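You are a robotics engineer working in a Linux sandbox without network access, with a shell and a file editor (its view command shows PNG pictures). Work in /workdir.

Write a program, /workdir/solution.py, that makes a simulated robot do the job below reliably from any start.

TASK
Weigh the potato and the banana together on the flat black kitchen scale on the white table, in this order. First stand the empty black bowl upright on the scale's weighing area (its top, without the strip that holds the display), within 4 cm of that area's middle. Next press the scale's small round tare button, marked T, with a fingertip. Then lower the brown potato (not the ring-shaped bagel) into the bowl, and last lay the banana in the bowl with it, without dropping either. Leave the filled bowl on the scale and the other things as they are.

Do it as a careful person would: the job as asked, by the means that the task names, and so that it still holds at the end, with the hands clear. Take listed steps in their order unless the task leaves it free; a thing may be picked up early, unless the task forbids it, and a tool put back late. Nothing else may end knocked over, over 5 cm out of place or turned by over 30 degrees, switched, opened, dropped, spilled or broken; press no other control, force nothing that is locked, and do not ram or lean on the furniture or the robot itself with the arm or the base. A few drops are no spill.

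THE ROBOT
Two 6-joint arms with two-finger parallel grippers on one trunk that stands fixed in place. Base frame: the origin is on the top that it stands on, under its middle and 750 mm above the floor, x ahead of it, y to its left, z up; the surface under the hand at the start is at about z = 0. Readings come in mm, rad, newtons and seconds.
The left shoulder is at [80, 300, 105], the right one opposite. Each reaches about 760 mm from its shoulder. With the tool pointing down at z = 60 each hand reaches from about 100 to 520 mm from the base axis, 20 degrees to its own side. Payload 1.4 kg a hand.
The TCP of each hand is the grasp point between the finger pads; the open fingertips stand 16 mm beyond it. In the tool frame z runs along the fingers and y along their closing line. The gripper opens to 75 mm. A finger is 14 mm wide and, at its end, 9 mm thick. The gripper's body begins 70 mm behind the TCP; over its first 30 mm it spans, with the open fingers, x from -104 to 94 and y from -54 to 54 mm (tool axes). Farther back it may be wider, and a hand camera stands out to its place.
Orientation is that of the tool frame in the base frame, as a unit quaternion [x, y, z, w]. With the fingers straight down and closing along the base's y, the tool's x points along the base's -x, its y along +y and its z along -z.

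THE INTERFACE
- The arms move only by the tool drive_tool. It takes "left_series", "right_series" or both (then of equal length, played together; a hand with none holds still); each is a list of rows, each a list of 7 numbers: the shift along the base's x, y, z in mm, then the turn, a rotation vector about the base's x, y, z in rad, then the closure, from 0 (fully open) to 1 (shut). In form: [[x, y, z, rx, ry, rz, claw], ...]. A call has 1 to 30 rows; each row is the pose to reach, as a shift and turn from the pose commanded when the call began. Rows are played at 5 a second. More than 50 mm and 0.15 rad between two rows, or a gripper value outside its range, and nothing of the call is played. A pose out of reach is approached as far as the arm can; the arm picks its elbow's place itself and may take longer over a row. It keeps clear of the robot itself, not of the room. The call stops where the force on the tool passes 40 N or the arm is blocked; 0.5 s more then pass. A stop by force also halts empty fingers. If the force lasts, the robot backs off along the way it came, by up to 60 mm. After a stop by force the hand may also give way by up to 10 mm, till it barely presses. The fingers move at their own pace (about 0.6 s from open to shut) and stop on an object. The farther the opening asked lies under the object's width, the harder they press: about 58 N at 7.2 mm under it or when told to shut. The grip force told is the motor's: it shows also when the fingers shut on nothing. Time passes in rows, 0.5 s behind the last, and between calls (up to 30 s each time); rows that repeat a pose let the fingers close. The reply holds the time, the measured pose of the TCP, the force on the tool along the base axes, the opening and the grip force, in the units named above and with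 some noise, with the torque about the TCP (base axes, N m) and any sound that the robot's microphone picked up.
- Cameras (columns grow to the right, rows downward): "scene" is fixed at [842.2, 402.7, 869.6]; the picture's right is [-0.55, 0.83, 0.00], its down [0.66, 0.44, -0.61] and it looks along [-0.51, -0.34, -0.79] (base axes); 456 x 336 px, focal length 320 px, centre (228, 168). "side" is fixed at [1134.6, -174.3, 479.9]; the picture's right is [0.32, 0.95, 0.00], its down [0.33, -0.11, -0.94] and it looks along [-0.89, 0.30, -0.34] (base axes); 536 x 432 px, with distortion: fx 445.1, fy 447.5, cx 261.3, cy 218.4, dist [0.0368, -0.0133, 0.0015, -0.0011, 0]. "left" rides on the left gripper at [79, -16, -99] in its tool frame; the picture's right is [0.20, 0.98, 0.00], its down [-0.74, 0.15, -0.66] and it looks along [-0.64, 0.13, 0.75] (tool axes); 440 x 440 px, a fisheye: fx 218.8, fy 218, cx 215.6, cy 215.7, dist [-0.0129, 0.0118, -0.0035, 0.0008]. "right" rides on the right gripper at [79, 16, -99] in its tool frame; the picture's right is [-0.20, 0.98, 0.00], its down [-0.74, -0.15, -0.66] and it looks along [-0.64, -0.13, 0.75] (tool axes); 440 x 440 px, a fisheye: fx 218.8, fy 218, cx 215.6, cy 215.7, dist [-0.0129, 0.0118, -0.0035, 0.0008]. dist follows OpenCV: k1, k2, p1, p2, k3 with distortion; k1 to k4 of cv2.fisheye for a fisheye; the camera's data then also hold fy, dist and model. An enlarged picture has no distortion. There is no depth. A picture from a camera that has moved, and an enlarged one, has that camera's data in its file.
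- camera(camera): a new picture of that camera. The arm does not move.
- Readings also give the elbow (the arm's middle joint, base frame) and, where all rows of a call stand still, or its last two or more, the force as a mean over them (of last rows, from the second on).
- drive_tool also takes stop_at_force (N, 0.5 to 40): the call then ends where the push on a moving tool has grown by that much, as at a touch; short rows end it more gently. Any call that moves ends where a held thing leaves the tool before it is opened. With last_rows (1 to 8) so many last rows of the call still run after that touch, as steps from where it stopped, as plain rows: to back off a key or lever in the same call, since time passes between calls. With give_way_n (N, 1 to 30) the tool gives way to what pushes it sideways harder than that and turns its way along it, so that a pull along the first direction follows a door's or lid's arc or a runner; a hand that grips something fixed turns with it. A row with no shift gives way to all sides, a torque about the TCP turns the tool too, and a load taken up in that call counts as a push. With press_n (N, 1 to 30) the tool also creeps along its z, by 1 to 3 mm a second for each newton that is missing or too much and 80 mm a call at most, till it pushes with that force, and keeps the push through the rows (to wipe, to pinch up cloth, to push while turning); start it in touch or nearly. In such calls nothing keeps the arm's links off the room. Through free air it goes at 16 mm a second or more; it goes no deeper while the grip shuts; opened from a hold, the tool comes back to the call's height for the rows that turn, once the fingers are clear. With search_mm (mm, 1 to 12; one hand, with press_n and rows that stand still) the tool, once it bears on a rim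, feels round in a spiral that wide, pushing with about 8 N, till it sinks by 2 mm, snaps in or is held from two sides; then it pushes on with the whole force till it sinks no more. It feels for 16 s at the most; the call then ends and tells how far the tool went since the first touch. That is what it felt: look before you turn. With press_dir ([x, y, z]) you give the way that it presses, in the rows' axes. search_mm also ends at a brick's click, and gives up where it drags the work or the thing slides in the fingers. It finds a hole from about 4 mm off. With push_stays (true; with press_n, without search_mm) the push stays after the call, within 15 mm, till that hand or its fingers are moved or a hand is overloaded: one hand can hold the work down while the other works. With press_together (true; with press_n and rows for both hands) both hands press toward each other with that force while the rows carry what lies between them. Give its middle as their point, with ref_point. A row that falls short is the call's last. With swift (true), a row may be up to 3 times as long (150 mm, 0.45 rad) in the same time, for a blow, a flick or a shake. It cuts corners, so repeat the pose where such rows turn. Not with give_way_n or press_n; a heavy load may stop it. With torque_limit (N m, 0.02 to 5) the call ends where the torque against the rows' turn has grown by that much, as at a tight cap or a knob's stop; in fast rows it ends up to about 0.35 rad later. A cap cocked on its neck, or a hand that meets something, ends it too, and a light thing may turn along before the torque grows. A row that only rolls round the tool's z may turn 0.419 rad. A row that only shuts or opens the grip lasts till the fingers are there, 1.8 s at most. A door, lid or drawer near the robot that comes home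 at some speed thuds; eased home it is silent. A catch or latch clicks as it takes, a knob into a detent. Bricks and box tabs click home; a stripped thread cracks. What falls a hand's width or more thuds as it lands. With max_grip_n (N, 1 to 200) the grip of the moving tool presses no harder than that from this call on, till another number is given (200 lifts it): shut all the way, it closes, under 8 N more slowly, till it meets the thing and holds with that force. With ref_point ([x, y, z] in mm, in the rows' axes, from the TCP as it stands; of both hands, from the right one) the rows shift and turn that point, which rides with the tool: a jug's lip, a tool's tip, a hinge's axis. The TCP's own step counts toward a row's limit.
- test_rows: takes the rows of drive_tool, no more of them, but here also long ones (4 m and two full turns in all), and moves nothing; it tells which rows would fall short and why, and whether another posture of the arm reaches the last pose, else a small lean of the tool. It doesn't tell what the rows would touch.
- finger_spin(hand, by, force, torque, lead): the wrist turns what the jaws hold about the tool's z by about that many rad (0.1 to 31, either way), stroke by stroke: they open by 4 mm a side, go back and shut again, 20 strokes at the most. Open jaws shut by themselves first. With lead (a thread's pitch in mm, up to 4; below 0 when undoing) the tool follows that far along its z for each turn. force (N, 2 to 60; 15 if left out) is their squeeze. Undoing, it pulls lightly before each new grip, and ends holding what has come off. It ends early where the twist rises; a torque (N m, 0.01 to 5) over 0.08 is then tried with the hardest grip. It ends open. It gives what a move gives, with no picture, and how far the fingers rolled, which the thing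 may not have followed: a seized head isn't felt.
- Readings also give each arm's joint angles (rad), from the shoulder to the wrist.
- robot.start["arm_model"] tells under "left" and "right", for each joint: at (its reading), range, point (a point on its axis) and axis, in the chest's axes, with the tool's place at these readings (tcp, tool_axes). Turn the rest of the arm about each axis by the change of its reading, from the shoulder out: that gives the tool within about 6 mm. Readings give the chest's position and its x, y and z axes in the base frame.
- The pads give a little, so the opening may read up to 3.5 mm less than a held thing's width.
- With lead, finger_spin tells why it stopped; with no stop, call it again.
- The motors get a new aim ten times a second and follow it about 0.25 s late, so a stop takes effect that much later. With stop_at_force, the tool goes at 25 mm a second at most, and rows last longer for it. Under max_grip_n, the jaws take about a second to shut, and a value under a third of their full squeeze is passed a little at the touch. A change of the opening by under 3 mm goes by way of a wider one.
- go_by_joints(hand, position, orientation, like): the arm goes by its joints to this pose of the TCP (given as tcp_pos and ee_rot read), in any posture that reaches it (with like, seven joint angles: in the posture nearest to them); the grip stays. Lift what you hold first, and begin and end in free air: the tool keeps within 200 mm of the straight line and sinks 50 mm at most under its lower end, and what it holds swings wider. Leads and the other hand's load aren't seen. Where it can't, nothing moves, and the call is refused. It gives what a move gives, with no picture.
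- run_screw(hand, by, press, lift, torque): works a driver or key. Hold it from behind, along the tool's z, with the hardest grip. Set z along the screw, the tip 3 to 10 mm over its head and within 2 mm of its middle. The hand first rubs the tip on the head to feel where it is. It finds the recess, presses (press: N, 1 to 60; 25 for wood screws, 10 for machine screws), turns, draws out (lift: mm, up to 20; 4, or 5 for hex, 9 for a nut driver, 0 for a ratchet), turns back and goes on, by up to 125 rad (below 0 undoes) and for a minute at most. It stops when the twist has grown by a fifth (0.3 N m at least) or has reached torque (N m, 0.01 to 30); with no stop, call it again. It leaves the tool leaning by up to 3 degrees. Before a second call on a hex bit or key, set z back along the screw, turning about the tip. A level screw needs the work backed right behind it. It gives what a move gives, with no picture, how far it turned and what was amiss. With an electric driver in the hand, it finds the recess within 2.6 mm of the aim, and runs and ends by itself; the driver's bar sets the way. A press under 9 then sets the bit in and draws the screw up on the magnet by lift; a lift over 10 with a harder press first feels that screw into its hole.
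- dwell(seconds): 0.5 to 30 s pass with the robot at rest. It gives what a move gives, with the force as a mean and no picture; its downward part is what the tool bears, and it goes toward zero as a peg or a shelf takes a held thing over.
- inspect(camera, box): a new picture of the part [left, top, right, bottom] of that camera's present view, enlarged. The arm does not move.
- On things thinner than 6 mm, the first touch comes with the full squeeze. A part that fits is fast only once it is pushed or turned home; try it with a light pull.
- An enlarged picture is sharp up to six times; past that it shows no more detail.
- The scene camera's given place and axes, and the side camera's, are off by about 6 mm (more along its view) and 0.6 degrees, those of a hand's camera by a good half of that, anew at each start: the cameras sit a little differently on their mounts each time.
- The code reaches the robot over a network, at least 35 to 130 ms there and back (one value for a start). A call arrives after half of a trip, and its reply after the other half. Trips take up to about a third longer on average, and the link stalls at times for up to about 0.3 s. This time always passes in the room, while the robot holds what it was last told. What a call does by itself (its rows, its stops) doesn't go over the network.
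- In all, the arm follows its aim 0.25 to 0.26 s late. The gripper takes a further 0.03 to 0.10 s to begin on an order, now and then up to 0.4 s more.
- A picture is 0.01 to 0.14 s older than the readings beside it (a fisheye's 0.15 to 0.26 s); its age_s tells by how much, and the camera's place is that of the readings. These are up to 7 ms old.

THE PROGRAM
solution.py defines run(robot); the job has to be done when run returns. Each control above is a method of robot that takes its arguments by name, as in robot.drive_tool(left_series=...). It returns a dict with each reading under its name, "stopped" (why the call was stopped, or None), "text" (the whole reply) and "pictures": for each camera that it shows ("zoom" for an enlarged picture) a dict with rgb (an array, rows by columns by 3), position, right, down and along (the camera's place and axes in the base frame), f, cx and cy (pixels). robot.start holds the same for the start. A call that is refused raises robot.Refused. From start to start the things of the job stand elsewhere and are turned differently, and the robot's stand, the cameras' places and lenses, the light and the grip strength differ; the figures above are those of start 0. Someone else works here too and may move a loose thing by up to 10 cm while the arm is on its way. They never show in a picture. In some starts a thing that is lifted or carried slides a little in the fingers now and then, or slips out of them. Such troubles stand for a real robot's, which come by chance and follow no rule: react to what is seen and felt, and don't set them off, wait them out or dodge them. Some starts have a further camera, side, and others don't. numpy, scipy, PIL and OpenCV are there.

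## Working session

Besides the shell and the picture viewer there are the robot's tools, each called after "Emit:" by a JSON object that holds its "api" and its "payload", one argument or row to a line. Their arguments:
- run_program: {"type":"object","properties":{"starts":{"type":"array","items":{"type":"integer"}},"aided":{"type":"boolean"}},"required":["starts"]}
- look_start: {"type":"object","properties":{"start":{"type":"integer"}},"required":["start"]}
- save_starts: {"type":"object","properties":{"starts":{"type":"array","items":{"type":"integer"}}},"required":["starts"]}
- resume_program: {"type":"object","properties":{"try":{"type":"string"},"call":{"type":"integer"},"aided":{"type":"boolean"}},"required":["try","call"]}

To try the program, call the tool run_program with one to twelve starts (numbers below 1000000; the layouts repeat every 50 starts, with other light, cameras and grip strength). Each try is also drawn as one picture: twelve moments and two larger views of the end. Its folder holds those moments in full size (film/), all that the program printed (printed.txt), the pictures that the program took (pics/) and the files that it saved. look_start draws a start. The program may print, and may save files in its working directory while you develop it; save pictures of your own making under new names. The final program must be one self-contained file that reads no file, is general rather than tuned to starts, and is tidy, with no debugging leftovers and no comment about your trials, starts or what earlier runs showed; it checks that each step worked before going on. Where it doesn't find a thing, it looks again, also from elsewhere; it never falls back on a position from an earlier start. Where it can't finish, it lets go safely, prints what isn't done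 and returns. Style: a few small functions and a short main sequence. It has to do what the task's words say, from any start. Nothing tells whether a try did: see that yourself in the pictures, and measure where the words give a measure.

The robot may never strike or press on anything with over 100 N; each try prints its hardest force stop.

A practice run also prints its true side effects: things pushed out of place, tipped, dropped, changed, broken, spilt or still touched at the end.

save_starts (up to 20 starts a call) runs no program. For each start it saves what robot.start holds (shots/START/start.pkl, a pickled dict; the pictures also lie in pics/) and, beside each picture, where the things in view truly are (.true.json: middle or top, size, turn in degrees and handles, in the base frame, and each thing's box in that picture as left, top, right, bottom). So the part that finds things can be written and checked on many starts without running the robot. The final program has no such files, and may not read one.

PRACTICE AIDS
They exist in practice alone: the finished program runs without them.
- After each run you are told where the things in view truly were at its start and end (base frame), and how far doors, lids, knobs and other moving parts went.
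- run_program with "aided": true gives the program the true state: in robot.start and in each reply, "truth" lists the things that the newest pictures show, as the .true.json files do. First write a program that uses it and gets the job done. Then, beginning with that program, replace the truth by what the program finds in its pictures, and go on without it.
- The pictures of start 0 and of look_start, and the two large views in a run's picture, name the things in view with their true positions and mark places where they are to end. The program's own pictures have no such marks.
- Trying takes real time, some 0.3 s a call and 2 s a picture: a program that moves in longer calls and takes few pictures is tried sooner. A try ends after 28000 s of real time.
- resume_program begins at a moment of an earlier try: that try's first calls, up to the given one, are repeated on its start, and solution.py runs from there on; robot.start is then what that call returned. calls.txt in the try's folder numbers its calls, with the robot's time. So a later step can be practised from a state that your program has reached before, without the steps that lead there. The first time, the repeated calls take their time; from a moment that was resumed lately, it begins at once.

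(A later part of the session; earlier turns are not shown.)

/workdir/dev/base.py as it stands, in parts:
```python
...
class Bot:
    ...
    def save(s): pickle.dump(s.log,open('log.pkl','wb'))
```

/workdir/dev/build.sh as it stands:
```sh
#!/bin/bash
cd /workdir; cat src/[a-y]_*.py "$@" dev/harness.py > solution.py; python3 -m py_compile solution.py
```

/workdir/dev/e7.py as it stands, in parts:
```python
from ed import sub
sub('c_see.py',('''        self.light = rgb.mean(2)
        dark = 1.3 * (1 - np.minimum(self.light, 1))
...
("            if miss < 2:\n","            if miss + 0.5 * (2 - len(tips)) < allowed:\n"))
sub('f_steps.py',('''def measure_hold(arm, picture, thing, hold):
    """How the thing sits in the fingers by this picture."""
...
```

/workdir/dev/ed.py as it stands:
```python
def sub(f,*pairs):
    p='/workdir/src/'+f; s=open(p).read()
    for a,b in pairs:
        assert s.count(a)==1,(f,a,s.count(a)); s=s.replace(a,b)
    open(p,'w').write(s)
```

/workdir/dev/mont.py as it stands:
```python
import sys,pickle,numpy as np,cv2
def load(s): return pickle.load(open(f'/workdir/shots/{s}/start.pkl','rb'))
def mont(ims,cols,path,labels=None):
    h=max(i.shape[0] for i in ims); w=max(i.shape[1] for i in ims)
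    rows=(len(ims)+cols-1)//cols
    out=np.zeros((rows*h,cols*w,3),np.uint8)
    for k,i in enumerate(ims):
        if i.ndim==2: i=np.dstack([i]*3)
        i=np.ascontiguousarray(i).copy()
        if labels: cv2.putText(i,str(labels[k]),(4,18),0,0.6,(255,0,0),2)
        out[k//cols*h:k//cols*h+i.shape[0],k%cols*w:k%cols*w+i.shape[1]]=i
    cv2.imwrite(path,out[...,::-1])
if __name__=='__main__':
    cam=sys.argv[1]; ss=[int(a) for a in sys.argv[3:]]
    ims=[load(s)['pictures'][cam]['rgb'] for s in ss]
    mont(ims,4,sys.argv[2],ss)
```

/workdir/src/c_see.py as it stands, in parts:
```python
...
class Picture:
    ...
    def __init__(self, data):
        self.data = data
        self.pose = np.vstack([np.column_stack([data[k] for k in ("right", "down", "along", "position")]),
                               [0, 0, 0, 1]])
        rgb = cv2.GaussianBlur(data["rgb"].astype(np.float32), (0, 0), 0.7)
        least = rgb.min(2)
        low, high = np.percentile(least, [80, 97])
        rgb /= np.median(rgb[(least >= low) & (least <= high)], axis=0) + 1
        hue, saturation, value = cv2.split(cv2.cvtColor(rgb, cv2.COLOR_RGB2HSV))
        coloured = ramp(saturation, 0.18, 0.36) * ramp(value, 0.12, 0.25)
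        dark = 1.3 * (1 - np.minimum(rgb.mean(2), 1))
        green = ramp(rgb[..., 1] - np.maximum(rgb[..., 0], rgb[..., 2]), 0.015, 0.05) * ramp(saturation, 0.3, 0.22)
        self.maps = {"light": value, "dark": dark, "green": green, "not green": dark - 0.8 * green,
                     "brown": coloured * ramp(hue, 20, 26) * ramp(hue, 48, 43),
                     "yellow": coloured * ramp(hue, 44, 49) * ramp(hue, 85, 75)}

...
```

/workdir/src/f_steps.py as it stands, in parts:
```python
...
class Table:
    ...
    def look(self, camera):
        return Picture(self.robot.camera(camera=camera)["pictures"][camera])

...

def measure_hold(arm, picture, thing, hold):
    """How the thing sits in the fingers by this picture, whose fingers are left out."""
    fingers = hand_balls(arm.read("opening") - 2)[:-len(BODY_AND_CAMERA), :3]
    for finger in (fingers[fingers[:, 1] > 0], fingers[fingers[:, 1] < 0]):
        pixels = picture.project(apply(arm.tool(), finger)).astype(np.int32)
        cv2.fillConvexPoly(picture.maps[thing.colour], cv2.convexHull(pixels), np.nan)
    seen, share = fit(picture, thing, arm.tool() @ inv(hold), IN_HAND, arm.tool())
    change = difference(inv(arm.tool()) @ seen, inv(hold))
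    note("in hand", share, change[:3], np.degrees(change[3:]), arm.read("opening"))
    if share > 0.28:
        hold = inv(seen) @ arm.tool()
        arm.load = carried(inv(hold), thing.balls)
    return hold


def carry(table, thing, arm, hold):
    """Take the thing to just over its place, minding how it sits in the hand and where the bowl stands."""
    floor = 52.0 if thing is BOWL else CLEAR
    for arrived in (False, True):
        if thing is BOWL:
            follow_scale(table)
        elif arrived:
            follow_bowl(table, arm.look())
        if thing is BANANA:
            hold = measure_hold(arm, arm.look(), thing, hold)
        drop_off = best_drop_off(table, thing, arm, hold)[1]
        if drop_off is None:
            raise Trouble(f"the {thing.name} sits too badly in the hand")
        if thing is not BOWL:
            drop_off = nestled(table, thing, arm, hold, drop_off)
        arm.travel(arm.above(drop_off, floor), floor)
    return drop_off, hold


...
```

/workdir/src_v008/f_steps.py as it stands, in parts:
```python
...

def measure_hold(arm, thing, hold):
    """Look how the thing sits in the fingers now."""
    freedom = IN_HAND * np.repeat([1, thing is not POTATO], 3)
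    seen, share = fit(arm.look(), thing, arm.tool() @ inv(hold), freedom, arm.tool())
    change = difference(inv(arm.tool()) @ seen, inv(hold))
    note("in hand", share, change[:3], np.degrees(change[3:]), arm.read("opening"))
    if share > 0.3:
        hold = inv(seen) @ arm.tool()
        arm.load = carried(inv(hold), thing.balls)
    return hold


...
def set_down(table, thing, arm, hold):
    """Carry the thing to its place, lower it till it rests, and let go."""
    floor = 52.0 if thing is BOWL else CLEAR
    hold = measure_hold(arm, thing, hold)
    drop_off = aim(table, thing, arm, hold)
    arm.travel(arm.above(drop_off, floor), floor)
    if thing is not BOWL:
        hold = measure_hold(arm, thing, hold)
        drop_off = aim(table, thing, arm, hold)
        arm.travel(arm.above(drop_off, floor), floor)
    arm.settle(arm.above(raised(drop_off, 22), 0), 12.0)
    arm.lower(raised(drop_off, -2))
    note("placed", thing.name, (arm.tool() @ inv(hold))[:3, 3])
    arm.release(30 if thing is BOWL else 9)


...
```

View /workdir/view/a.png

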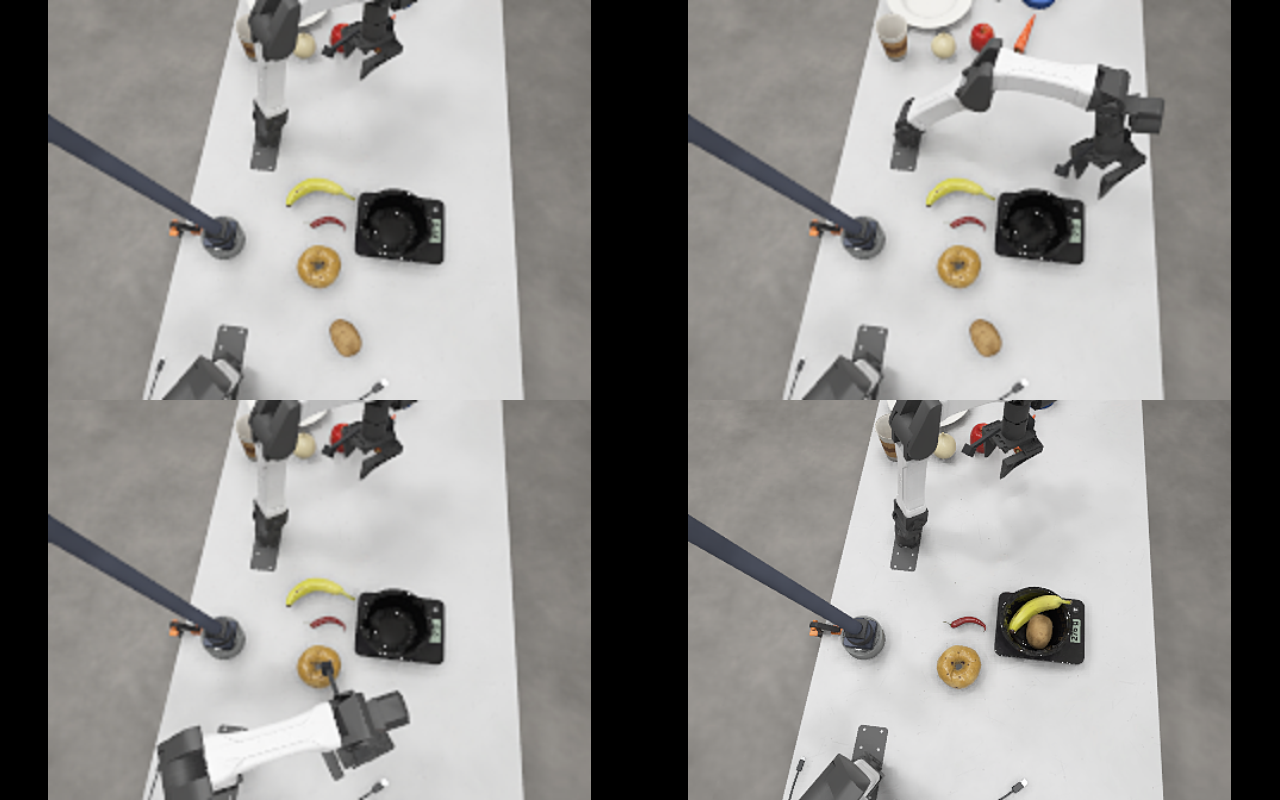

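```bash
cd /workdir; cat > solution.py <<'E'
import numpy as np
from PIL import Image
def run(robot):
    p = robot.camera(camera="scene")["pictures"]["scene"]
    d = np.array([516., 80., 18.]) - np.array(p["position"])
    z = d @ np.array(p["along"])
    u, v = p["cx"] + p["f"] * (d @ np.array(p["right"])) / z, p["cy"] + p["f"] * (d @ np.array(p["down"])) / z
    r = robot.inspect(camera="scene", box=[int(u - 36), int(v - 28), int(u + 36), int(v + 28)])
    Image.fromarray(r["pictures"]["zoom"]["rgb"]).save("display.png")
E
```

```text
(no output)
```

Emit:
{"api": "resume_program", "payload": {
  "try": "015_start472",
  "call": 72
}}

```text
start 472: the program ran to its end; ended at 137 s after 2 calls; force stops 0; side effects: none; picture: runs/016_start472/film.png
truly, at the start (base frame, mm): takeout bowl middle [341.0, 312.0, 35.0], turned -122.0 degrees; kitchen scale pan top [412.0, 80.0, 18.0], turned 90.0 degrees; kitchen scale tare button middle [516.0, 135.0, 19.0], slid to -0.0 (shut 0.0, open 2.0); potato middle [318.0, -197.0, 24.0], turned -55.0 degrees; banana middle [205.0, 158.0, 16.0]; wide usb plug middle [404.0, -288.0, 3.0], turned 40.0 degrees; cross screwdriver middle [340.0, -460.0, 15.0], turned -172.0 degrees; kitchen scale middle [430.0, 80.0, 9.0], turned 90.0 degrees; chilli middle [241.0, 72.0, 9.0], turned 180.0 degrees; raisin bagel middle [240.0, -43.0, 19.0]; long usb cable middle [112.0, -370.0, 2.0]; laptop power button middle [280.0, -579.0, 9.0], slid to -0.0 (shut 0.0, open 2.0); apple middle [230.0, 640.0, 33.0], turned -150.0 degrees; carrot middle [360.0, 700.0, 16.0], turned -105.0 degrees; tape wad middle [5.0, -358.0, 4.0], turned 150.0 degrees; onion middle [120.0, 600.0, 39.0], turned -170.0 degrees
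truly, at the end (base frame, mm): takeout bowl middle [409.0, 67.0, 53.0], turned -131.0 degrees; kitchen scale pan top [412.0, 80.0, 18.0], turned 90.0 degrees; kitchen scale tare button middle [516.0, 135.0, 19.0], slid to -0.0 (shut 0.0, open 2.0); potato middle [318.0, -197.0, 24.0], turned -55.0 degrees; banana middle [205.0, 158.0, 16.0]; cross screwdriver middle [340.0, -460.0, 15.0], turned -172.0 degrees; apple middle [230.0, 640.0, 33.0], turned -150.0 degrees; long usb cable middle [112.0, -370.0, 2.0]; wide usb plug middle [404.0, -288.0, 3.0], turned 40.0 degrees; onion middle [120.0, 600.0, 39.0], turned -170.0 degrees; carrot middle [360.0, 700.0, 16.0], turned -105.0 degrees; pencil middle [114.0, -620.0, 4.0], turned 156.0 degrees; tape wad middle [5.0, -358.0, 4.0], turned 150.0 degrees; laptop lid middle [212.0, -745.0, 121.0], turned to 108.1 degrees (shut 0.0, open 125.0); paper cup middle [-20.0, 580.0, 56.0], turned 180.0 degrees; laptop middle [357.0, -745.0, 8.0], turned 90.0 degrees
truly, parts that move: kitchen scale tare button slides from 0 (shut) to 2 (open) mm: -0 at the start, -0 to 1.3 on the way, -0 at the end; laptop power button slides from 0 (shut) to 2 (open) mm: -0 at the start, -0 to -0 on the way, -0 at the end; laptop lid turns from 0 (shut) to 125 (open) degrees: 108.1 at the start, 108.1 to 108.1 on the way, 108.1 at the end
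```

```bash
cd /workdir; ls runs/016_start472; cat runs/016_start472/printed.txt; cp runs/016_start472/display.png view/a.png
```

```text
calls.txt
display.png
film
film.png
pics
printed.txt
solution.py
```

View /workdir/view/a.png

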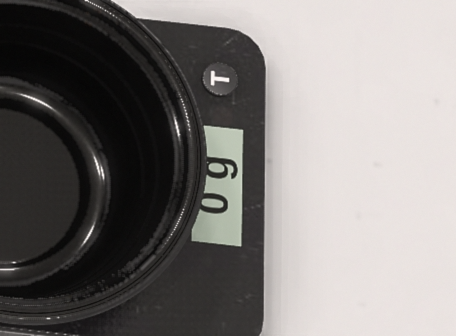

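Emit:
{"api": "resume_program", "payload": {
  "try": "015_start472",
  "call": 54
}}

```text
start 472: the program ran to its end; ended at 106 s after 2 calls; force stops 0; side effects: none; picture: runs/017_start472/film.png
truly, at the start (base frame, mm): takeout bowl middle [341.0, 312.0, 35.0], turned -122.0 degrees; kitchen scale pan top [412.0, 80.0, 18.0], turned 90.0 degrees; kitchen scale tare button middle [516.0, 135.0, 19.0], slid to -0.0 (shut 0.0, open 2.0); potato middle [318.0, -197.0, 24.0], turned -55.0 degrees; banana middle [205.0, 158.0, 16.0]; wide usb plug middle [404.0, -288.0, 3.0], turned 40.0 degrees; cross screwdriver middle [340.0, -460.0, 15.0], turned -172.0 degrees; kitchen scale middle [430.0, 80.0, 9.0], turned 90.0 degrees; chilli middle [241.0, 72.0, 9.0], turned 180.0 degrees; raisin bagel middle [240.0, -43.0, 19.0]; long usb cable middle [112.0, -370.0, 2.0]; laptop power button middle [280.0, -579.0, 9.0], slid to -0.0 (shut 0.0, open 2.0); apple middle [230.0, 640.0, 33.0], turned -150.0 degrees; carrot middle [360.0, 700.0, 16.0], turned -105.0 degrees; tape wad middle [5.0, -358.0, 4.0], turned 150.0 degrees; onion middle [120.0, 600.0, 39.0], turned -170.0 degrees
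truly, at the end (base frame, mm): takeout bowl middle [409.0, 67.0, 53.0], turned -131.0 degrees; kitchen scale pan top [412.0, 80.0, 18.0], turned 90.0 degrees; kitchen scale tare button middle [516.0, 135.0, 19.0], slid to -0.0 (shut 0.0, open 2.0); potato middle [318.0, -197.0, 24.0], turned -55.0 degrees; banana middle [205.0, 158.0, 16.0]; cross screwdriver middle [340.0, -460.0, 15.0], turned -172.0 degrees; apple middle [230.0, 640.0, 33.0], turned -150.0 degrees; long usb cable middle [112.0, -370.0, 2.0]; onion middle [120.0, 600.0, 39.0], turned -170.0 degrees; wide usb plug middle [404.0, -288.0, 3.0], turned 40.0 degrees; carrot middle [360.0, 700.0, 16.0], turned -105.0 degrees; pencil middle [114.0, -620.0, 4.0], turned 156.0 degrees; tape wad middle [5.0, -358.0, 4.0], turned 150.0 degrees; laptop lid middle [212.0, -745.0, 121.0], turned to 108.1 degrees (shut 0.0, open 125.0); paper cup middle [-20.0, 580.0, 56.0], turned 180.0 degrees; laptop middle [357.0, -745.0, 8.0], turned 90.0 degrees
truly, parts that move: kitchen scale tare button slides from 0 (shut) to 2 (open) mm: -0 at the start, -0 to -0 on the way, -0 at the end; laptop power button slides from 0 (shut) to 2 (open) mm: -0 at the start, -0 to -0 on the way, -0 at the end; laptop lid turns from 0 (shut) to 125 (open) degrees: 108.1 at the start, 108.1 to 108.1 on the way, 108.1 at the end
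```

```bash
cd /workdir; ls runs | tail -3; cp runs/017_start472/display.png view/a.png
```

```text
015_start714
016_start472
017_start472
```

View /workdir/view/a.png

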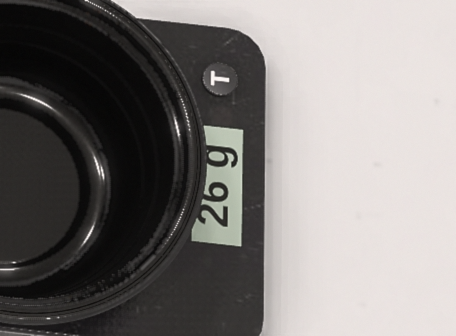

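```bash
cd /workdir/dev; python3 - <<'E'
from ed import sub
sub('c_see.py',('"dark": dark, "green": green, "not green"','"dark": dark, "not green"'))
sub('f_steps.py',
('def measure_hold(arm, picture, thing, hold):\n    """How the thing sits in the fingers by this picture, whose fingers are left out."""',
 'def measure_hold(arm, thing, hold):\n    """How the thing sits in the fingers now, by a picture from which the fingers are left out."""\n    picture = arm.look()'),
('hold = measure_hold(arm, arm.look(), thing, hold)','hold = measure_hold(arm, thing, hold)'))
E
./build.sh; grep -n '"green"' ../src/*.py; echo built
```

```text
built
```

Emit:
{"api": "run_program", "payload": {
  "starts": [754,806,864,922,959,1003,1067,1127],
  "aided": true
}}

```text
start 754: the program ran to its end; ended at 248 s after 133 calls; force stops 0; side effects: none; picture: runs/018_start754/film.png
truly, at the start (base frame, mm): takeout bowl middle [497.0, 217.0, 35.0], turned -19.0 degrees; kitchen scale pan top [412.0, -20.0, 18.0], turned 90.0 degrees; kitchen scale tare button middle [516.0, 35.0, 19.0], slid to -0.0 (shut 0.0, open 2.0); potato middle [241.0, -283.0, 24.0], turned 92.0 degrees; banana middle [205.0, 58.0, 16.0]; wide usb plug middle [404.0, -388.0, 3.0], turned 40.0 degrees; raisin bagel middle [240.0, -143.0, 19.0]; cross screwdriver middle [340.0, -560.0, 15.0], turned -172.0 degrees; kitchen scale middle [430.0, -20.0, 9.0], turned 90.0 degrees; carrot middle [360.0, 600.0, 16.0], turned -105.0 degrees; apple middle [230.0, 540.0, 33.0], turned -150.0 degrees; chilli middle [241.0, -28.0, 9.0], turned 180.0 degrees; onion middle [120.0, 500.0, 39.0], turned -170.0 degrees; long usb cable middle [112.0, -470.0, 2.0]; laptop power button middle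 [280.0, -679.0, 9.0], slid to -0.0 (shut 0.0, open 2.0); tape wad middle [5.0, -458.0, 4.0], turned 150.0 degrees
truly, at the end (base frame, mm): takeout bowl middle [419.0, -29.0, 53.0], turned -26.0 degrees; kitchen scale pan top [412.0, -20.0, 18.0], turned 90.0 degrees; kitchen scale tare button middle [516.0, 35.0, 19.0], slid to -0.0 (shut 0.0, open 2.0); potato middle [429.0, -50.0, 46.0], turned 4.0 degrees; banana middle [433.0, 0.0, 60.0]; apple middle [230.0, 540.0, 33.0], turned -150.0 degrees; cross screwdriver middle [340.0, -560.0, 15.0], turned -172.0 degrees; onion middle [120.0, 500.0, 39.0], turned -170.0 degrees; carrot middle [360.0, 600.0, 16.0], turned -105.0 degrees; wide usb plug middle [404.0, -388.0, 3.0], turned 40.0 degrees; long usb cable middle [112.0, -470.0, 2.0]; tape wad middle [5.0, -458.0, 4.0], turned 150.0 degrees; paper cup middle [-20.0, 480.0, 56.0], turned 180.0 degrees; raisin bagel middle [240.0, -143.0, 19.0]; pencil middle [114.0, -720.0, 4.0], turned 156.0 degrees; hex key middle [260.0, 770.0, 3.0], turned -95.0 degrees
truly, parts that move: kitchen scale tare button slides from 0 (shut) to 2 (open) mm: -0 at the start, -0 to 2 on the way, -0 at the end; laptop power button slides from 0 (shut) to 2 (open) mm: -0 at the start, -0 to -0 on the way, -0 at the end; laptop lid turns from 0 (shut) to 125 (open) degrees: 108.1 at the start, 108.1 to 108.1 on the way, 108.1 at the end
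Done: the potato and the banana are in the tared bowl on the scale.

start 806: the program ran to its end; ended at 269 s after 141 calls; force stops 0; side effects: none; picture: runs/018_start806/film.png
truly, at the start (base frame, mm): takeout bowl middle [390.0, -253.0, 35.0], turned 112.0 degrees; kitchen scale pan top [238.0, 20.0, 18.0], turned -90.0 degrees; kitchen scale tare button middle [134.0, -35.0, 19.0], slid to -0.0 (shut 0.0, open 2.0); potato middle [405.0, 239.0, 24.0], turned -168.0 degrees; banana middle [445.0, -58.0, 16.0]; raisin bagel middle [410.0, 143.0, 19.0]; wide usb plug middle [246.0, 388.0, 3.0], turned -140.0 degrees; long usb cable middle [538.0, 470.0, 2.0]; onion middle [530.0, -500.0, 39.0], turned 10.0 degrees; apple middle [420.0, -540.0, 33.0], turned 30.0 degrees; chilli middle [409.0, 28.0, 9.0], turned 0.0 degrees; cross screwdriver middle [310.0, 560.0, 15.0], turned 8.0 degrees; carrot middle [290.0, -600.0, 16.0], turned 75.0 degrees; paper cup middle [670.0, -480.0, 56.0], turned 0.0 degrees; kitchen scale middle [220.0, 20.0, 9.0], turned -90.0 degrees; slim usb plug middle [736.0, 400.0, 3.0], turned -98.0 degrees
truly, at the end (base frame, mm): takeout bowl middle [253.0, 29.0, 53.0], turned 121.0 degrees; kitchen scale pan top [238.0, 20.0, 18.0], turned -90.0 degrees; kitchen scale tare button middle [134.0, -35.0, 19.0], slid to -0.0 (shut 0.0, open 2.0); potato middle [262.0, 15.0, 46.0], turned 176.0 degrees; banana middle [269.0, 57.0, 60.0]; wide usb plug middle [246.0, 388.0, 3.0], turned -140.0 degrees; cross screwdriver middle [310.0, 560.0, 15.0], turned 8.0 degrees; carrot middle [290.0, -600.0, 16.0], turned 75.0 degrees; apple middle [420.0, -540.0, 33.0], turned 30.0 degrees; onion middle [530.0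, -500.0, 39.0], turned 10.0 degrees; long usb cable middle [538.0, 470.0, 2.0]; masking tape middle [260.0, -760.0, 13.0], turned 0.0 degrees; raisin bagel middle [410.0, 143.0, 19.0]; paper cup middle [670.0, -480.0, 56.0], turned 0.0 degrees; laptop middle [293.0, 845.0, 8.0], turned -90.0 degrees; dinner plate middle [600.0, -700.0, 13.0], turned 0.0 degrees
truly, parts that move: kitchen scale tare button slides from 0 (shut) to 2 (open) mm: -0 at the start, -0 to 1.9 on the way, -0 at the end; laptop power button slides from 0 (shut) to 2 (open) mm: -0 at the start, -0 to -0 on the way, -0 at the end; laptop lid turns from 0 (shut) to 125 (open) degrees: 108.1 at the start, 108.1 to 108.1 on the way, 108.1 at the end; clamp jaw slides from -27 (shut) to 30 (open) mm: -0.8 at the start, -0.8 to -0.8 on the way, -0.8 at the end; clamp release lever turns from 0 (shut) to 20 (open) degrees: -0 at the start, -0 to -0 on the way, -0 at the end
Done: the potato and the banana are in the tared bowl on the scale.

start 864: the program ran to its end; ended at 247 s after 131 calls; force stops 0; side effects: none; picture: runs/018_start864/film.png
truly, at the start (base frame, mm): takeout bowl middle [331.0, 422.0, 35.0], turned 82.0 degrees; kitchen scale pan top [412.0, 80.0, 18.0], turned 90.0 degrees; kitchen scale tare button middle [516.0, 135.0, 19.0], slid to -0.0 (shut 0.0, open 2.0); potato middle [412.0, -190.0, 24.0], turned 10.0 degrees; banana middle [205.0, 158.0, 16.0]; apple middle [230.0, 640.0, 33.0], turned -150.0 degrees; onion middle [120.0, 600.0, 39.0], turned -170.0 degrees; wide usb plug middle [404.0, -288.0, 3.0], turned 40.0 degrees; carrot middle [360.0, 700.0, 16.0], turned -105.0 degrees; cross screwdriver middle [340.0, -460.0, 15.0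], turned -172.0 degrees; paper cup middle [-20.0, 580.0, 56.0], turned 180.0 degrees; dinner plate middle [50.0, 800.0, 13.0], turned 180.0 degrees; hex key middle [260.0, 870.0, 3.0], turned -95.0 degrees; raisin bagel middle [240.0, -43.0, 19.0]; long usb cable middle [112.0, -370.0, 2.0]; laptop power button middle [280.0, -579.0, 9.0], slid to -0.0 (shut 0.0, open 2.0)
truly, at the end (base frame, mm): takeout bowl middle [415.0, 82.0, 53.0], turned 76.0 degrees; kitchen scale pan top [412.0, 80.0, 18.0], turned 90.0 degrees; kitchen scale tare button middle [516.0, 135.0, 19.0], slid to -0.0 (shut 0.0, open 2.0); potato middle [434.0, 78.0, 46.0], turned 75.0 degrees; banana middle [413.0, 117.0, 62.0]; cross screwdriver middle [340.0, -460.0, 15.0], turned -172.0 degrees; long usb cable middle [112.0, -370.0, 2.0]; apple middle [230.0, 640.0, 33.0], turned -150.0 degrees; onion middle [120.0, 600.0, 39.0], turned -170.0 degrees; wide usb plug middle [404.0, -288.0, 3.0], turned 40.0 degrees; pencil middle [114.0, -620.0, 4.0], turned 156.0 degrees; carrot middle [360.0, 700.0, 16.0], turned -105.0 degrees; laptop lid middle [212.0, -745.0, 121.0], turned to 108.1 degrees (shut 0.0, open 125.0); paper cup middle [-20.0, 580.0, 56.0], turned 180.0 degrees; laptop middle [357.0, -745.0, 8.0], turned 90.0 degrees; chilli middle [241.0, 72.0, 9.0], turned 180.0 degrees
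truly, parts that move: kitchen scale tare button slides from 0 (shut) to 2 (open) mm: -0 at the start, -0 to 2 on the way, -0 at the end; laptop power button slides from 0 (shut) to 2 (open) mm: -0 at the start, -0 to -0 on the way, -0 at the end; laptop lid turns from 0 (shut) to 125 (open) degrees: 108.1 at the start, 108.1 to 108.1 on the way, 108.1 at the end
Done: the potato and the banana are in the tared bowl on the scale.

start 922: the program ran to its end; ended at 240 s after 130 calls; force stops 0; side effects: none; picture: runs/018_start922/film.png
truly, at the start (base frame, mm): takeout bowl middle [341.0, 312.0, 35.0], turned -122.0 degrees; kitchen scale pan top [412.0, 80.0, 18.0], turned 90.0 degrees; kitchen scale tare button middle [516.0, 135.0, 19.0], slid to -0.0 (shut 0.0, open 2.0); potato middle [318.0, -197.0, 24.0], turned -55.0 degrees; banana middle [205.0, 158.0, 16.0]; wide usb plug middle [404.0, -288.0, 3.0], turned 40.0 degrees; cross screwdriver middle [340.0, -460.0, 15.0], turned -172.0 degrees; kitchen scale middle [430.0, 80.0, 9.0], turned 90.0 degrees; chilli middle [241.0, 72.0, 9.0], turned 180.0 degrees; raisin bagel middle [240.0, -43.0, 19.0]; long usb cable middle [112.0, -370.0, 2.0]; laptop power button middle [280.0, -579.0, 9.0], slid to -0.0 (shut 0.0, open 2.0); apple middle [230.0, 640.0, 33.0], turned -150.0 degrees; carrot middle [360.0, 700.0, 16.0], turned -105.0 degrees; tape wad middle [5.0, -358.0, 4.0], turned 150.0 degrees; onion middle [120.0, 600.0, 39.0], turned -170.0 degrees
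truly, at the end (base frame, mm): takeout bowl middle [410.0, 74.0, 53.0], turned -125.0 degrees; kitchen scale pan top [412.0, 80.0, 18.0], turned 90.0 degrees; kitchen scale tare button middle [516.0, 135.0, 19.0], slid to -0.0 (shut 0.0, open 2.0); potato middle [427.0, 66.0, 46.0], turned 81.0 degrees; banana middle [408.0, 108.0, 62.0]; cross screwdriver middle [340.0, -460.0, 15.0], turned -172.0 degrees; laptop power button middle [280.0, -579.0, 9.0], slid to -0.0 (shut 0.0, open 2.0); apple middle [230.0, 640.0, 33.0], turned -150.0 degrees; long usb cable middle [112.0, -370.0, 2.0]; wide usb plug middle [404.0, -288.0, 3.0], turned 40.0 degrees; onion middle [120.0, 600.0, 39.0], turned -170.0 degrees; pencil middle [114.0, -620.0, 4.0], turned 156.0 degrees; laptop lid middle [212.0, -745.0, 121.0], turned to 108.1 degrees (shut 0.0, open 125.0); tape wad middle [5.0, -358.0, 4.0], turned 150.0 degrees; paper cup middle [-20.0, 580.0, 56.0], turned 180.0 degrees; laptop middle [357.0, -745.0, 8.0], turned 90.0 degrees
truly, parts that move: kitchen scale tare button slides from 0 (shut) to 2 (open) mm: -0 at the start, -0 to 2 on the way, -0 at the end; laptop power button slides from 0 (shut) to 2 (open) mm: -0 at the start, -0 to -0 on the way, -0 at the end; laptop lid turns from 0 (shut) to 125 (open) degrees: 108.1 at the start, 108.1 to 108.1 on the way, 108.1 at the end
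Done: the potato and the banana are in the tared bowl on the scale.

start 959: the program ran to its end; ended at 237 s after 127 calls; force stops 0; side effects: none; picture: runs/018_start959/film.png
truly, at the start (base frame, mm): takeout bowl middle [391.0, -161.0, 35.0], turned 64.0 degrees; kitchen scale pan top [238.0, 120.0, 18.0], turned -90.0 degrees; kitchen scale tare button middle [134.0, 65.0, 19.0], slid to -0.0 (shut 0.0, open 2.0); potato middle [231.0, 371.0, 24.0], turned 9.0 degrees; banana middle [445.0, 42.0, 16.0]; raisin bagel middle [410.0, 243.0, 19.0]; apple middle [420.0, -440.0, 33.0], turned 30.0 degrees; onion middle [530.0, -400.0, 39.0], turned 10.0 degrees; chilli middle [409.0, 128.0, 9.0], turned 0.0 degrees; carrot middle [290.0, -500.0, 16.0], turned 75.0 degrees; wide usb plug middle [246.0, 488.0, 3.0], turned -140.0 degrees; kitchen scale middle [220.0, 120.0, 9.0], turned -90.0 degrees; paper cup middle [670.0, -380.0, 56.0], turned 0.0 degrees; long usb cable middle [538.0, 570.0, 2.0]; dinner plate middle [600.0, -600.0, 13.0], turned 0.0 degrees; hex key middle [390.0, -670.0, 3.0], turned 85.0 degrees
truly, at the end (base frame, mm): takeout bowl middle [235.0, 125.0, 53.0], turned 68.0 degrees; kitchen scale pan top [238.0, 120.0, 18.0], turned -90.0 degrees; kitchen scale tare button middle [134.0, 65.0, 19.0], slid to -0.0 (shut 0.0, open 2.0); potato middle [222.0, 134.0, 46.0], turned -72.0 degrees; banana middle [256.0, 97.0, 62.0]; carrot middle [290.0, -500.0, 16.0], turned 75.0 degrees; wide usb plug middle [246.0, 488.0, 3.0], turned -140.0 degrees; apple middle [420.0, -440.0, 33.0], turned 30.0 degrees; masking tape middle [260.0, -660.0, 13.0], turned 0.0 degrees; raisin bagel middle [410.0, 243.0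, 19.0]; onion middle [530.0, -400.0, 39.0], turned 10.0 degrees; hex key middle [390.0, -670.0, 3.0], turned 85.0 degrees; long usb cable middle [538.0, 570.0, 2.0]; kitchen scale middle [220.0, 120.0, 9.0], turned -90.0 degrees; chilli middle [409.0, 128.0, 9.0], turned 0.0 degrees; dinner plate middle [600.0, -600.0, 13.0], turned 0.0 degrees
truly, parts that move: kitchen scale tare button slides from 0 (shut) to 2 (open) mm: -0 at the start, -0 to 2 on the way, -0 at the end; laptop power button slides from 0 (shut) to 2 (open) mm: -0 at the start, -0 to -0 on the way, -0 at the end
Done: the potato and the banana are in the tared bowl on the scale.

start 1003: the program ran to its end; ended at 240 s after 132 calls; force stops 0; side effects: none; picture: runs/018_start1003/film.png
truly, at the start (base frame, mm): takeout bowl middle [448.0, 273.0, 35.0], turned 79.0 degrees; kitchen scale pan top [362.0, -20.0, 18.0], turned 90.0 degrees; kitchen scale tare button middle [466.0, 35.0, 19.0], slid to -0.0 (shut 0.0, open 2.0); potato middle [288.0, -174.0, 24.0], turned 4.0 degrees; banana middle [155.0, 58.0, 16.0]; wide usb plug middle [354.0, -388.0, 3.0], turned 40.0 degrees; raisin bagel middle [190.0, -143.0, 19.0]; kitchen scale middle [380.0, -20.0, 9.0], turned 90.0 degrees; cross screwdriver middle [290.0, -560.0, 15.0], turned -172.0 degrees; carrot middle [310.0, 600.0, 16.0], turned -105.0 degrees; apple middle [180.0, 540.0, 33.0], turned -150.0 degrees; chilli middle [191.0, -28.0, 9.0], turned 180.0 degrees; long usb cable middle [62.0, -470.0, 2.0]; onion middle [70.0, 500.0, 39.0], turned -170.0 degrees
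truly, at the end (base frame, mm): takeout bowl middle [360.0, -22.0, 53.0], turned 81.0 degrees; kitchen scale pan top [362.0, -20.0, 18.0], turned 90.0 degrees; kitchen scale tare button middle [466.0, 35.0, 19.0], slid to -0.0 (shut 0.0, open 2.0); potato middle [367.0, -35.0, 46.0], turned 10.0 degrees; banana middle [379.0, 6.0, 62.0]; apple middle [180.0, 540.0, 33.0], turned -150.0 degrees; wide usb plug middle [354.0, -388.0, 3.0], turned 40.0 degrees; cross screwdriver middle [290.0, -560.0, 15.0], turned -172.0 degrees; carrot middle [310.0, 600.0, 16.0], turned -105.0 degrees; onion middle [70.0, 500.0, 39.0], turned -170.0 degrees; long usb cable middle [62.0, -470.0, 2.0]; raisin bagel middle [190.0, -143.0, 19.0]; pencil middle [64.0, -720.0, 4.0], turned 156.0 degrees; laptop lid middle [162.0, -845.0, 121.0], turned to 108.1 degrees (shut 0.0, open 125.0); laptop middle [307.0, -845.0, 8.0], turned 90.0 degrees; chilli middle [191.0, -28.0, 9.0], turned 180.0 degrees
truly, parts that move: kitchen scale tare button slides from 0 (shut) to 2 (open) mm: -0 at the start, -0 to 2 on the way, -0 at the end; laptop lid turns from 0 (shut) to 125 (open) degrees: 108.1 at the start, 108.1 to 108.1 on the way, 108.1 at the end; laptop power button slides from 0 (shut) to 2 (open) mm: -0 at the start, -0 to -0 on the way, -0 at the end; clamp jaw slides from -27 (shut) to 30 (open) mm: -0.8 at the start, -0.8 to -0.8 on the way, -0.8 at the end
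Done: the potato and the banana are in the tared bowl on the scale.

start 1067: the program ran to its end; ended at 226 s after 124 calls; force stops 0; side effects: none; picture: runs/018_start1067/film.png
truly, at the start (base frame, mm): takeout bowl middle [305.0, 351.0, 35.0], turned 165.0 degrees; kitchen scale pan top [362.0, 30.0, 18.0], turned 90.0 degrees; kitchen scale tare button middle [466.0, 85.0, 19.0], slid to -0.0 (shut 0.0, open 2.0); potato middle [239.0, -208.0, 24.0], turned 35.0 degrees; banana middle [155.0, 108.0, 16.0]; wide usb plug middle [354.0, -338.0, 3.0], turned 40.0 degrees; cross screwdriver middle [290.0, -510.0, 15.0], turned -172.0 degrees; kitchen scale middle [380.0, 30.0, 9.0], turned 90.0 degrees; raisin bagel middle [190.0, -93.0, 19.0]; carrot middle [310.0, 650.0, 16.0], turned -105.0 degrees; chilli middle [191.0, 22.0, 9.0], turned 180.0 degrees; apple middle [180.0, 590.0, 33.0], turned -150.0 degrees; long usb cable middle [62.0, -420.0, 2.0]; onion middle [70.0, 550.0, 39.0], turned -170.0 degrees
truly, at the end (base frame, mm): takeout bowl middle [367.0, 39.0, 53.0], turned 166.0 degrees; kitchen scale pan top [362.0, 30.0, 18.0], turned 90.0 degrees; potato middle [379.0, 31.0, 46.0], turned 64.0 degrees; banana middle [367.0, 74.0, 63.0]; cross screwdriver middle [290.0, -510.0, 15.0], turned -172.0 degrees; wide usb plug middle [354.0, -338.0, 3.0], turned 40.0 degrees; apple middle [180.0, 590.0, 33.0], turned -150.0 degrees; carrot middle [310.0, 650.0, 16.0], turned -105.0 degrees; laptop power button middle [230.0, -629.0, 9.0], slid to -0.0 (shut 0.0, open 2.0); long usb cable middle [62.0, -420.0, 2.0]; onion middle [70.0, 550.0, 39.0], turned -170.0 degrees; pencil middle [64.0, -670.0, 4.0], turned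 156.0 degrees; tape wad middle [-45.0, -408.0, 4.0], turned 150.0 degrees; paper cup middle [-70.0, 530.0, 56.0], turned 180.0 degrees; raisin bagel middle [190.0, -93.0, 19.0]; laptop lid middle [162.0, -795.0, 121.0], turned to 108.1 degrees (shut 0.0, open 125.0)
truly, parts that move: kitchen scale tare button slides from 0 (shut) to 2 (open) mm: -0 at the start, -0 to 2 on the way, -0 at the end; laptop lid turns from 0 (shut) to 125 (open) degrees: 108.1 at the start, 108.1 to 108.1 on the way, 108.1 at the end; laptop power button slides from 0 (shut) to 2 (open) mm: -0 at the start, -0 to -0 on the way, -0 at the end; clamp jaw slides from -27 (shut) to 30 (open) mm: -0.8 at the start, -0.8 to -0.8 on the way, -0.8 at the end
Done: the potato and the banana are in the tared bowl on the scale.

start 1127: the program ran to its end; ended at 243 s after 128 calls; force stops 0; side effects: none; picture: runs/018_start1127/film.png
truly, at the start (base frame, mm): takeout bowl middle [289.0, 304.0, 35.0], turned -130.0 degrees; kitchen scale pan top [412.0, 30.0, 18.0], turned 90.0 degrees; kitchen scale tare button middle [516.0, 85.0, 19.0], slid to -0.0 (shut 0.0, open 2.0); potato middle [449.0, -144.0, 24.0], turned 101.0 degrees; banana middle [205.0, 108.0, 16.0]; wide usb plug middle [404.0, -338.0, 3.0], turned 40.0 degrees; cross screwdriver middle [340.0, -510.0, 15.0], turned -172.0 degrees; raisin bagel middle [240.0, -93.0, 19.0]; kitchen scale middle [430.0, 30.0, 9.0], turned 90.0 degrees; chilli middle [241.0, 22.0, 9.0], turned 180.0 degrees; long usb cable middle [112.0, -420.0, 2.0]; carrot middle [360.0, 650.0, 16.0], turned -105.0 degrees; apple middle [230.0, 590.0, 33.0], turned -150.0 degrees; laptop power button middle [280.0,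 -629.0, 9.0], slid to -0.0 (shut 0.0, open 2.0); onion middle [120.0, 550.0, 39.0], turned -170.0 degrees
truly, at the end (base frame, mm): takeout bowl middle [417.0, 37.0, 53.0], turned -129.0 degrees; kitchen scale pan top [412.0, 30.0, 18.0], turned 90.0 degrees; kitchen scale tare button middle [516.0, 85.0, 19.0], slid to -0.0 (shut 0.0, open 2.0); potato middle [434.0, 28.0, 46.0], turned 53.0 degrees; banana middle [428.0, 71.0, 63.0]; cross screwdriver middle [340.0, -510.0, 15.0], turned -172.0 degrees; apple middle [230.0, 590.0, 33.0], turned -150.0 degrees; onion middle [120.0, 550.0, 39.0], turned -170.0 degrees; long usb cable middle [112.0, -420.0, 2.0]; wide usb plug middle [404.0, -338.0, 3.0], turned 40.0 degrees; carrot middle [360.0, 650.0, 16.0], turned -105.0 degrees; laptop power button middle [280.0, -629.0, 9.0], slid to -0.0 (shut 0.0, open 2.0); tape wad middle [5.0, -408.0, 4.0], turned 150.0 degrees; pencil middle [114.0, -670.0, 4.0], turned 156.0 degrees; paper cup middle [-20.0, 530.0, 56.0], turned 180.0 degrees; laptop lid middle [212.0, -795.0, 121.0], turned to 108.1 degrees (shut 0.0, open 125.0)
truly, parts that move: kitchen scale tare button slides from 0 (shut) to 2 (open) mm: -0 at the start, -0 to 2 on the way, -0 at the end; laptop power button slides from 0 (shut) to 2 (open) mm: -0 at the start, -0 to -0 on the way, -0 at the end; laptop lid turns from 0 (shut) to 125 (open) degrees: 108.1 at the start, 108.1 to 108.1 on the way, 108.1 at the end
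Done: the potato and the banana are in the tared bowl on the scale.
```

```bash
cd /workdir/dev; python3 rep.py 018; grep -h "in hand" ../runs/018*/notes.txt
```

```text
018_start754 bowl z53 t1 [-2 -9] t0 pot z46 t0 [ 7 -9] ban z73>60>60 t2 [ 7 -9]
    bowl [99, 82, 62, 49, 80, 30, 38, 55] pot [99, 97, 94] ban [99, 99, 97] hand ['0.54', '0.55'] tips ['2/0.41', '2/0.49']
018_start806 bowl z55 t2 [ 9 12] t0 pot z46 t0 [17  9] ban z67>61>60 t0 [15  9]
    bowl [97, 89, 18, 49, 52, 70, 36, 58] pot [99, 92, 73] ban [99, 99, 86] hand ['0.44', '0.42'] tips ['2/0.28', '2/0.28']
       [70]    !! drive_tool stopped in row 8 (left hand): the force on the tool changed by as much as was asked; the commanded pose now lies on the row's line, as far along as 
018_start864 bowl z55 t3 [ 5 -4] t0 pot z47 t0 [ 2 -3] ban z76>64>62 t2 [3 2]
    bowl [63, 84, 66, 51, 72, 40, 70] pot [99, 94, 95] ban [99, 99, 96] hand ['0.54', '0.60'] tips ['2/0.38', '2/0.42']
018_start922 bowl z55 t3 [ 0 -9] t0 pot z47 t0 [-1 -8] ban z75>67>62 t0 [-2 -6]
    bowl [94, 70, 59, 49, 77, 43, 68] pot [99, 94, 93] ban [99, 99, 98] hand ['0.57', '0.57'] tips ['2/0.30', '2/0.41']
       [94]    !! drive_tool stopped in row 6 (right hand): the force on the tool changed by as much as was asked; the commanded pose now lies on the row's line, as far along as
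018_start959 bowl z55 t2 [ 2 13] t0 pot z51 t0 [-2  7] ban z76>66>62 t0 [-3  5]
    bowl [95, 91, 56, 52, 81, 33, 74] pot [99, 99, 85] ban [99, 99, 93] hand ['0.50', '0.46'] tips ['2/0.22', '2/0.51']
       [61]    !! drive_tool stopped in row 7 (left hand): the force on the tool changed by as much as was asked; the commanded pose now lies on the row's line, as far along as 
018_start1003 bowl z55 t3 [ 1 -8] t0 pot z46 t0 [ 3 -7] ban z76>65>62 t1 [-2 -2]
    bowl [97, 92, 55, 48, 76, 48, 55] pot [99, 93, 85] ban [99, 99, 97] hand ['0.54', '0.58'] tips ['2/0.26', '2/0.39']
018_start1067 bowl z54 t1 [0 1] t0 pot z52 t0 [5 4] ban z75>64>63 t1 [5 9]
    bowl [88, 90, 70, 44, 62, 43, 66] pot [99, 99, 99] ban [99, 99, 97] hand ['0.56', '0.54'] tips ['2/0.29', '2/0.36']
018_start1127 bowl z55 t2 [ 2 -3] t0 pot z47 t0 [4 6] ban z77>68>63 t0 [5 7]
    bowl [91, 76, 72, 52, 62, 40, 70] pot [99, 99, 92] ban [99, 99, 98] hand ['0.58', '0.60'] tips ['2/0.19', '2/0.39']
[116] in hand 0.54 [-0.4 -0.8  2.3] [-0.1 -2.1 -0.5] 27.8
[120] in hand 0.58 [ 1.  -0.8 -0.1] [ 0.   0.  -1.7] 26.9
[108] in hand 0.56 [ 0.3 -0.   1.7] [-0.1 -2.8 -0. ] 28.1
[112] in hand 0.54 [ 0.3 -0.2 -0.5] [ 0.   1.  -0.4] 27.8
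[113] in hand 0.58 [-0.4 -0.9  3.1] [-0.1 -2.6 -1.7] 28.2
[117] in hand 0.60 [ 2.9 -1.5 -0.2] [-0.  -0.3 -3.8] 27.7
[114] in hand 0.54 [-0.5  0.2  3.4] [-0.1 -2.2 -0.9] 28.6
[118] in hand 0.55 [ 0.3 -0.1 -0.4] [ 0.   0.4 -0.5] 28.0
[122] in hand 0.44 [-0.7 -1.1  2.1] [ 0.  -0.6  2.6] 29.3
[128] in hand 0.42 [ 0.6  0.4 -0.5] [ 0.  -0.9 -0.2] 28.2
[116] in hand 0.54 [0.1 0.7 0.7] [-0.1 -2.9  0.3] 28.4
[120] in hand 0.60 [ 2.3 -1.2 -0.6] [ 0. -0. -3.] 27.7
[115] in hand 0.57 [-0.9 -0.4  4.4] [-0.1 -1.9 -0.5] 28.0
[119] in hand 0.57 [ 0.  -0.3 -0.6] [ 0.   0.8 -0.3] 27.3
[111] in hand 0.50 [ 0.4 -5.8  0.4] [ 0.1 -0.1  7. ] 30.3
[115] in hand 0.46 [ 0.5 -0.3 -0.5] [ 0.1 -0.4  1.3] 30.4
```

```bash
cd /workdir/dev; cat lib.py; grep -n -B6 "bowl off" ../runs/018_start806/notes.txt | head -30; for d in ../runs/01[1-58]_*; do echo -n "$(basename $d): "; awk '/placed bowl/{p=1;s=""} p&&/find bowl/{s=s" "$4$5} /bowl off/{if(p){print s; p=0}}' $d/notes.txt | tr '\n' ';'; echo; done
```

```text
import sys,os,time,pickle,glob; sys.path.insert(0,'/workdir/dev')
for _f in sorted(glob.glob('/workdir/src/[a-y]_*.py')): exec(compile(open(_f).read(),_f,'exec'))
from types import SimpleNamespace as NS
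from mont import mont,load
np.set_printoptions(suppress=True,linewidth=200,precision=1)
def note(*a): pass
def log(d): return pickle.load(open(glob.glob(f'/workdir/runs/{d}*')[0]+'/log.pkl' if not os.path.exists(f'/workdir/runs/{d}') else f'/workdir/runs/{d}/log.pkl','rb'))
def draw(p,items,k=1,im=None):
    im=cv2.resize(p.data['rgb'],None,fx=k,fy=k,interpolation=cv2.INTER_CUBIC) if im is None else im
    for th,w,c in items:
        if w is None: continue
        pts=th.outline(apply(inv(w),p.pose[:3,3]))[0] if hasattr(th,'outline') else th
        for u,v in p.project(apply(w,pts)):
            if abs(u)<1e4 and abs(v)<1e4: cv2.circle(im,(int((u+.5)*k*16-8),int((v+.5)*k*16-8)),16,c,-1,cv2.LINE_AA,4)
    return im
def replay(d):
    """calibrated hand pictures of a run: list of NS(i,side,pic,tool,truth,opening); frame maps true -> own coordinates"""
    c=f'/workdir/runs/{d}/looks.pkl'; L=log(d)
    ns=open(f'/workdir/runs/{d}/notes.txt').read().split('\n'); ix=lambda l:int(l[1:l.index(']')])-1
    cal={l.split()[2]:ix(l) for l in ns if ' calib ' in l}
    S=find(Picture(L[ix(ns[0])][2]['pictures']['scene']),SCALE,(330,0),560)
    arms={h:Arm(NS(start=L[0][2]),h) for h in cal}; pics={h:[] for h in cal}; out=[]; state={}
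    for i,(n,k,r) in enumerate(L):
        state.update({t['name']:t for t in r.get('truth',[])})
        for h,A in arms.items():
            if h+'_series' in k and n=='drive_tool': A.reply=r
            if n=='camera' and k['camera']==h:
                p=Picture(r['pictures'][h]); p.pose=A.tool()@A.mount
                if i<=cal[h]:
                    pics[h].append((A.angles(),p))
                    if i==cal[h]:
                        V=[(q,p,find(p,SCALE,S[:3,3],60,freedom=ANY_WAY)) for q,p in pics[h][1:]]
                        A.cal=[p for q,p in pics[h]]; A.mount0=A.mount
                        A.errors,A.mount,_=solve_errors(A,S,[v for v in V if v[2] is not None],fingertips(A,A.cal))
                else: out.append(NS(i=i+1,side=h,pic=p,tool=A.tool(),truth=dict(state),opening=A.read('opening')))
    frame=None
    if 'kitchen scale pan' in state:
        t=state['kitchen scale pan']; frame=S@pose(PAN_MIDDLE)@inv(pose(t['top'])@turned('z',t['yaw']-90))
    return NS(looks=out,frame=frame,scale=S,arms=arms,log=L,notes=ns)
19-[41] find scale [90. 90. 44. 29.] [225.5  14.4  18. ]
20-[44] find scale [47. 26. 25. 20.] [225.8 -12.5  18. ]
21-[48] lower [-1.8 -0.6 -0.8] [ 0.9 -2.5  3.6]
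22-[48] placed bowl [251.1  19.3  88. ]
23-[55] find bowl [18. 16. 15. 12.] [247.4  17.6  88. ]
24-[57] find bowl [49. 24. 16. 12.] [255.4  28.4  88. ]
25:[57] bowl off 18.39
--
44-[92] lower [0.5 0.3 0.7] [-1.9  0.7  0.7]
45-[93] gripped 59.1 23.0
46-[97] find bowl [52. 52. 19.] [253.8  25.3  88. ]
47-[102] lower [-2.2  2.  -0.5] [-1.2  2.1  6.4]
48-[102] placed potato [259.5  14.   46.8]
49-[109] find bowl [70. 70. 15. 15.] [259.3  23.1  88. ]
50:[109] bowl off 17.98
--
61-[122] in hand 0.44 [-0.7 -1.1  2.1] [ 0.  -0.6  2.6] 29.3
62-[127] find bowl [36. 18. 15. 11.] [263.9  24.2  88. ]
63-[128] in hand 0.42 [ 0.6  0.4 -0.5] [ 0.  -0.9 -0.2] 28.2
64-[134] lower [-1.   0.3  0.1] [0.8 4.6 1.6]
65-[134] placed banana [274.1  51.3  68.5]
66-[141] find bowl [58. 16.  6.] [260.7  22.5  88. ]
67:[141] bowl off 18.95
011_start12:  [73.73.];
011_start13:  [56.56.;
011_start15:  [69.69.];
011_start16:  [69.69.;
011_start19:  [68.66.;
011_start20:  [63.62.];
011_start5:  [55.55.;
011_start6:  [69.20.;
011_start7:  [70.70.;
011_start9:  [36.16. [56.19.;
012_start21:  [59.59.;
012_start22: 
012_start23:  [23.18. [79.77.;
012_start25:  [69.69.;
012_start26:  [65.65.;
012_start29:  [52.52.;
012_start56:  [73.19.;
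012_start58:  [68.15.;
013_start22:  [72.72.;
013_start24:  [72.72.;
013_start27:  [66.66.;
013_start59:  [62.15.;
014_start100:  [66.66.;
014_start102:  [56.56.;
014_start104:  [68.68.;
014_start156:  [66.16.;
014_start208: 
014_start259:  [52.16.;
014_start310:  [59.58.;
014_start364:  [56.19.;
014_start417:  [68.15.];
014_start472:  [65.65.;
014_start526:  [66.66.;
014_start578:  [65.63.;
015_start104:  [68.19.;
015_start208:  [59.16.;
015_start472:  [56.55.;
015_start606:  [63.12.];
015_start659:  [47.16.;
015_start714:  [58.58.;
018_start1003:  [55.22.;
018_start1067:  [70.69.;
018_start1127:  [72.72.;
018_start754:  [62.61.;
018_start806:  [18.16. [49.24.;
018_start864:  [66.66.;
018_start922:  [59.59.;
018_start959:  [56.12.;
```

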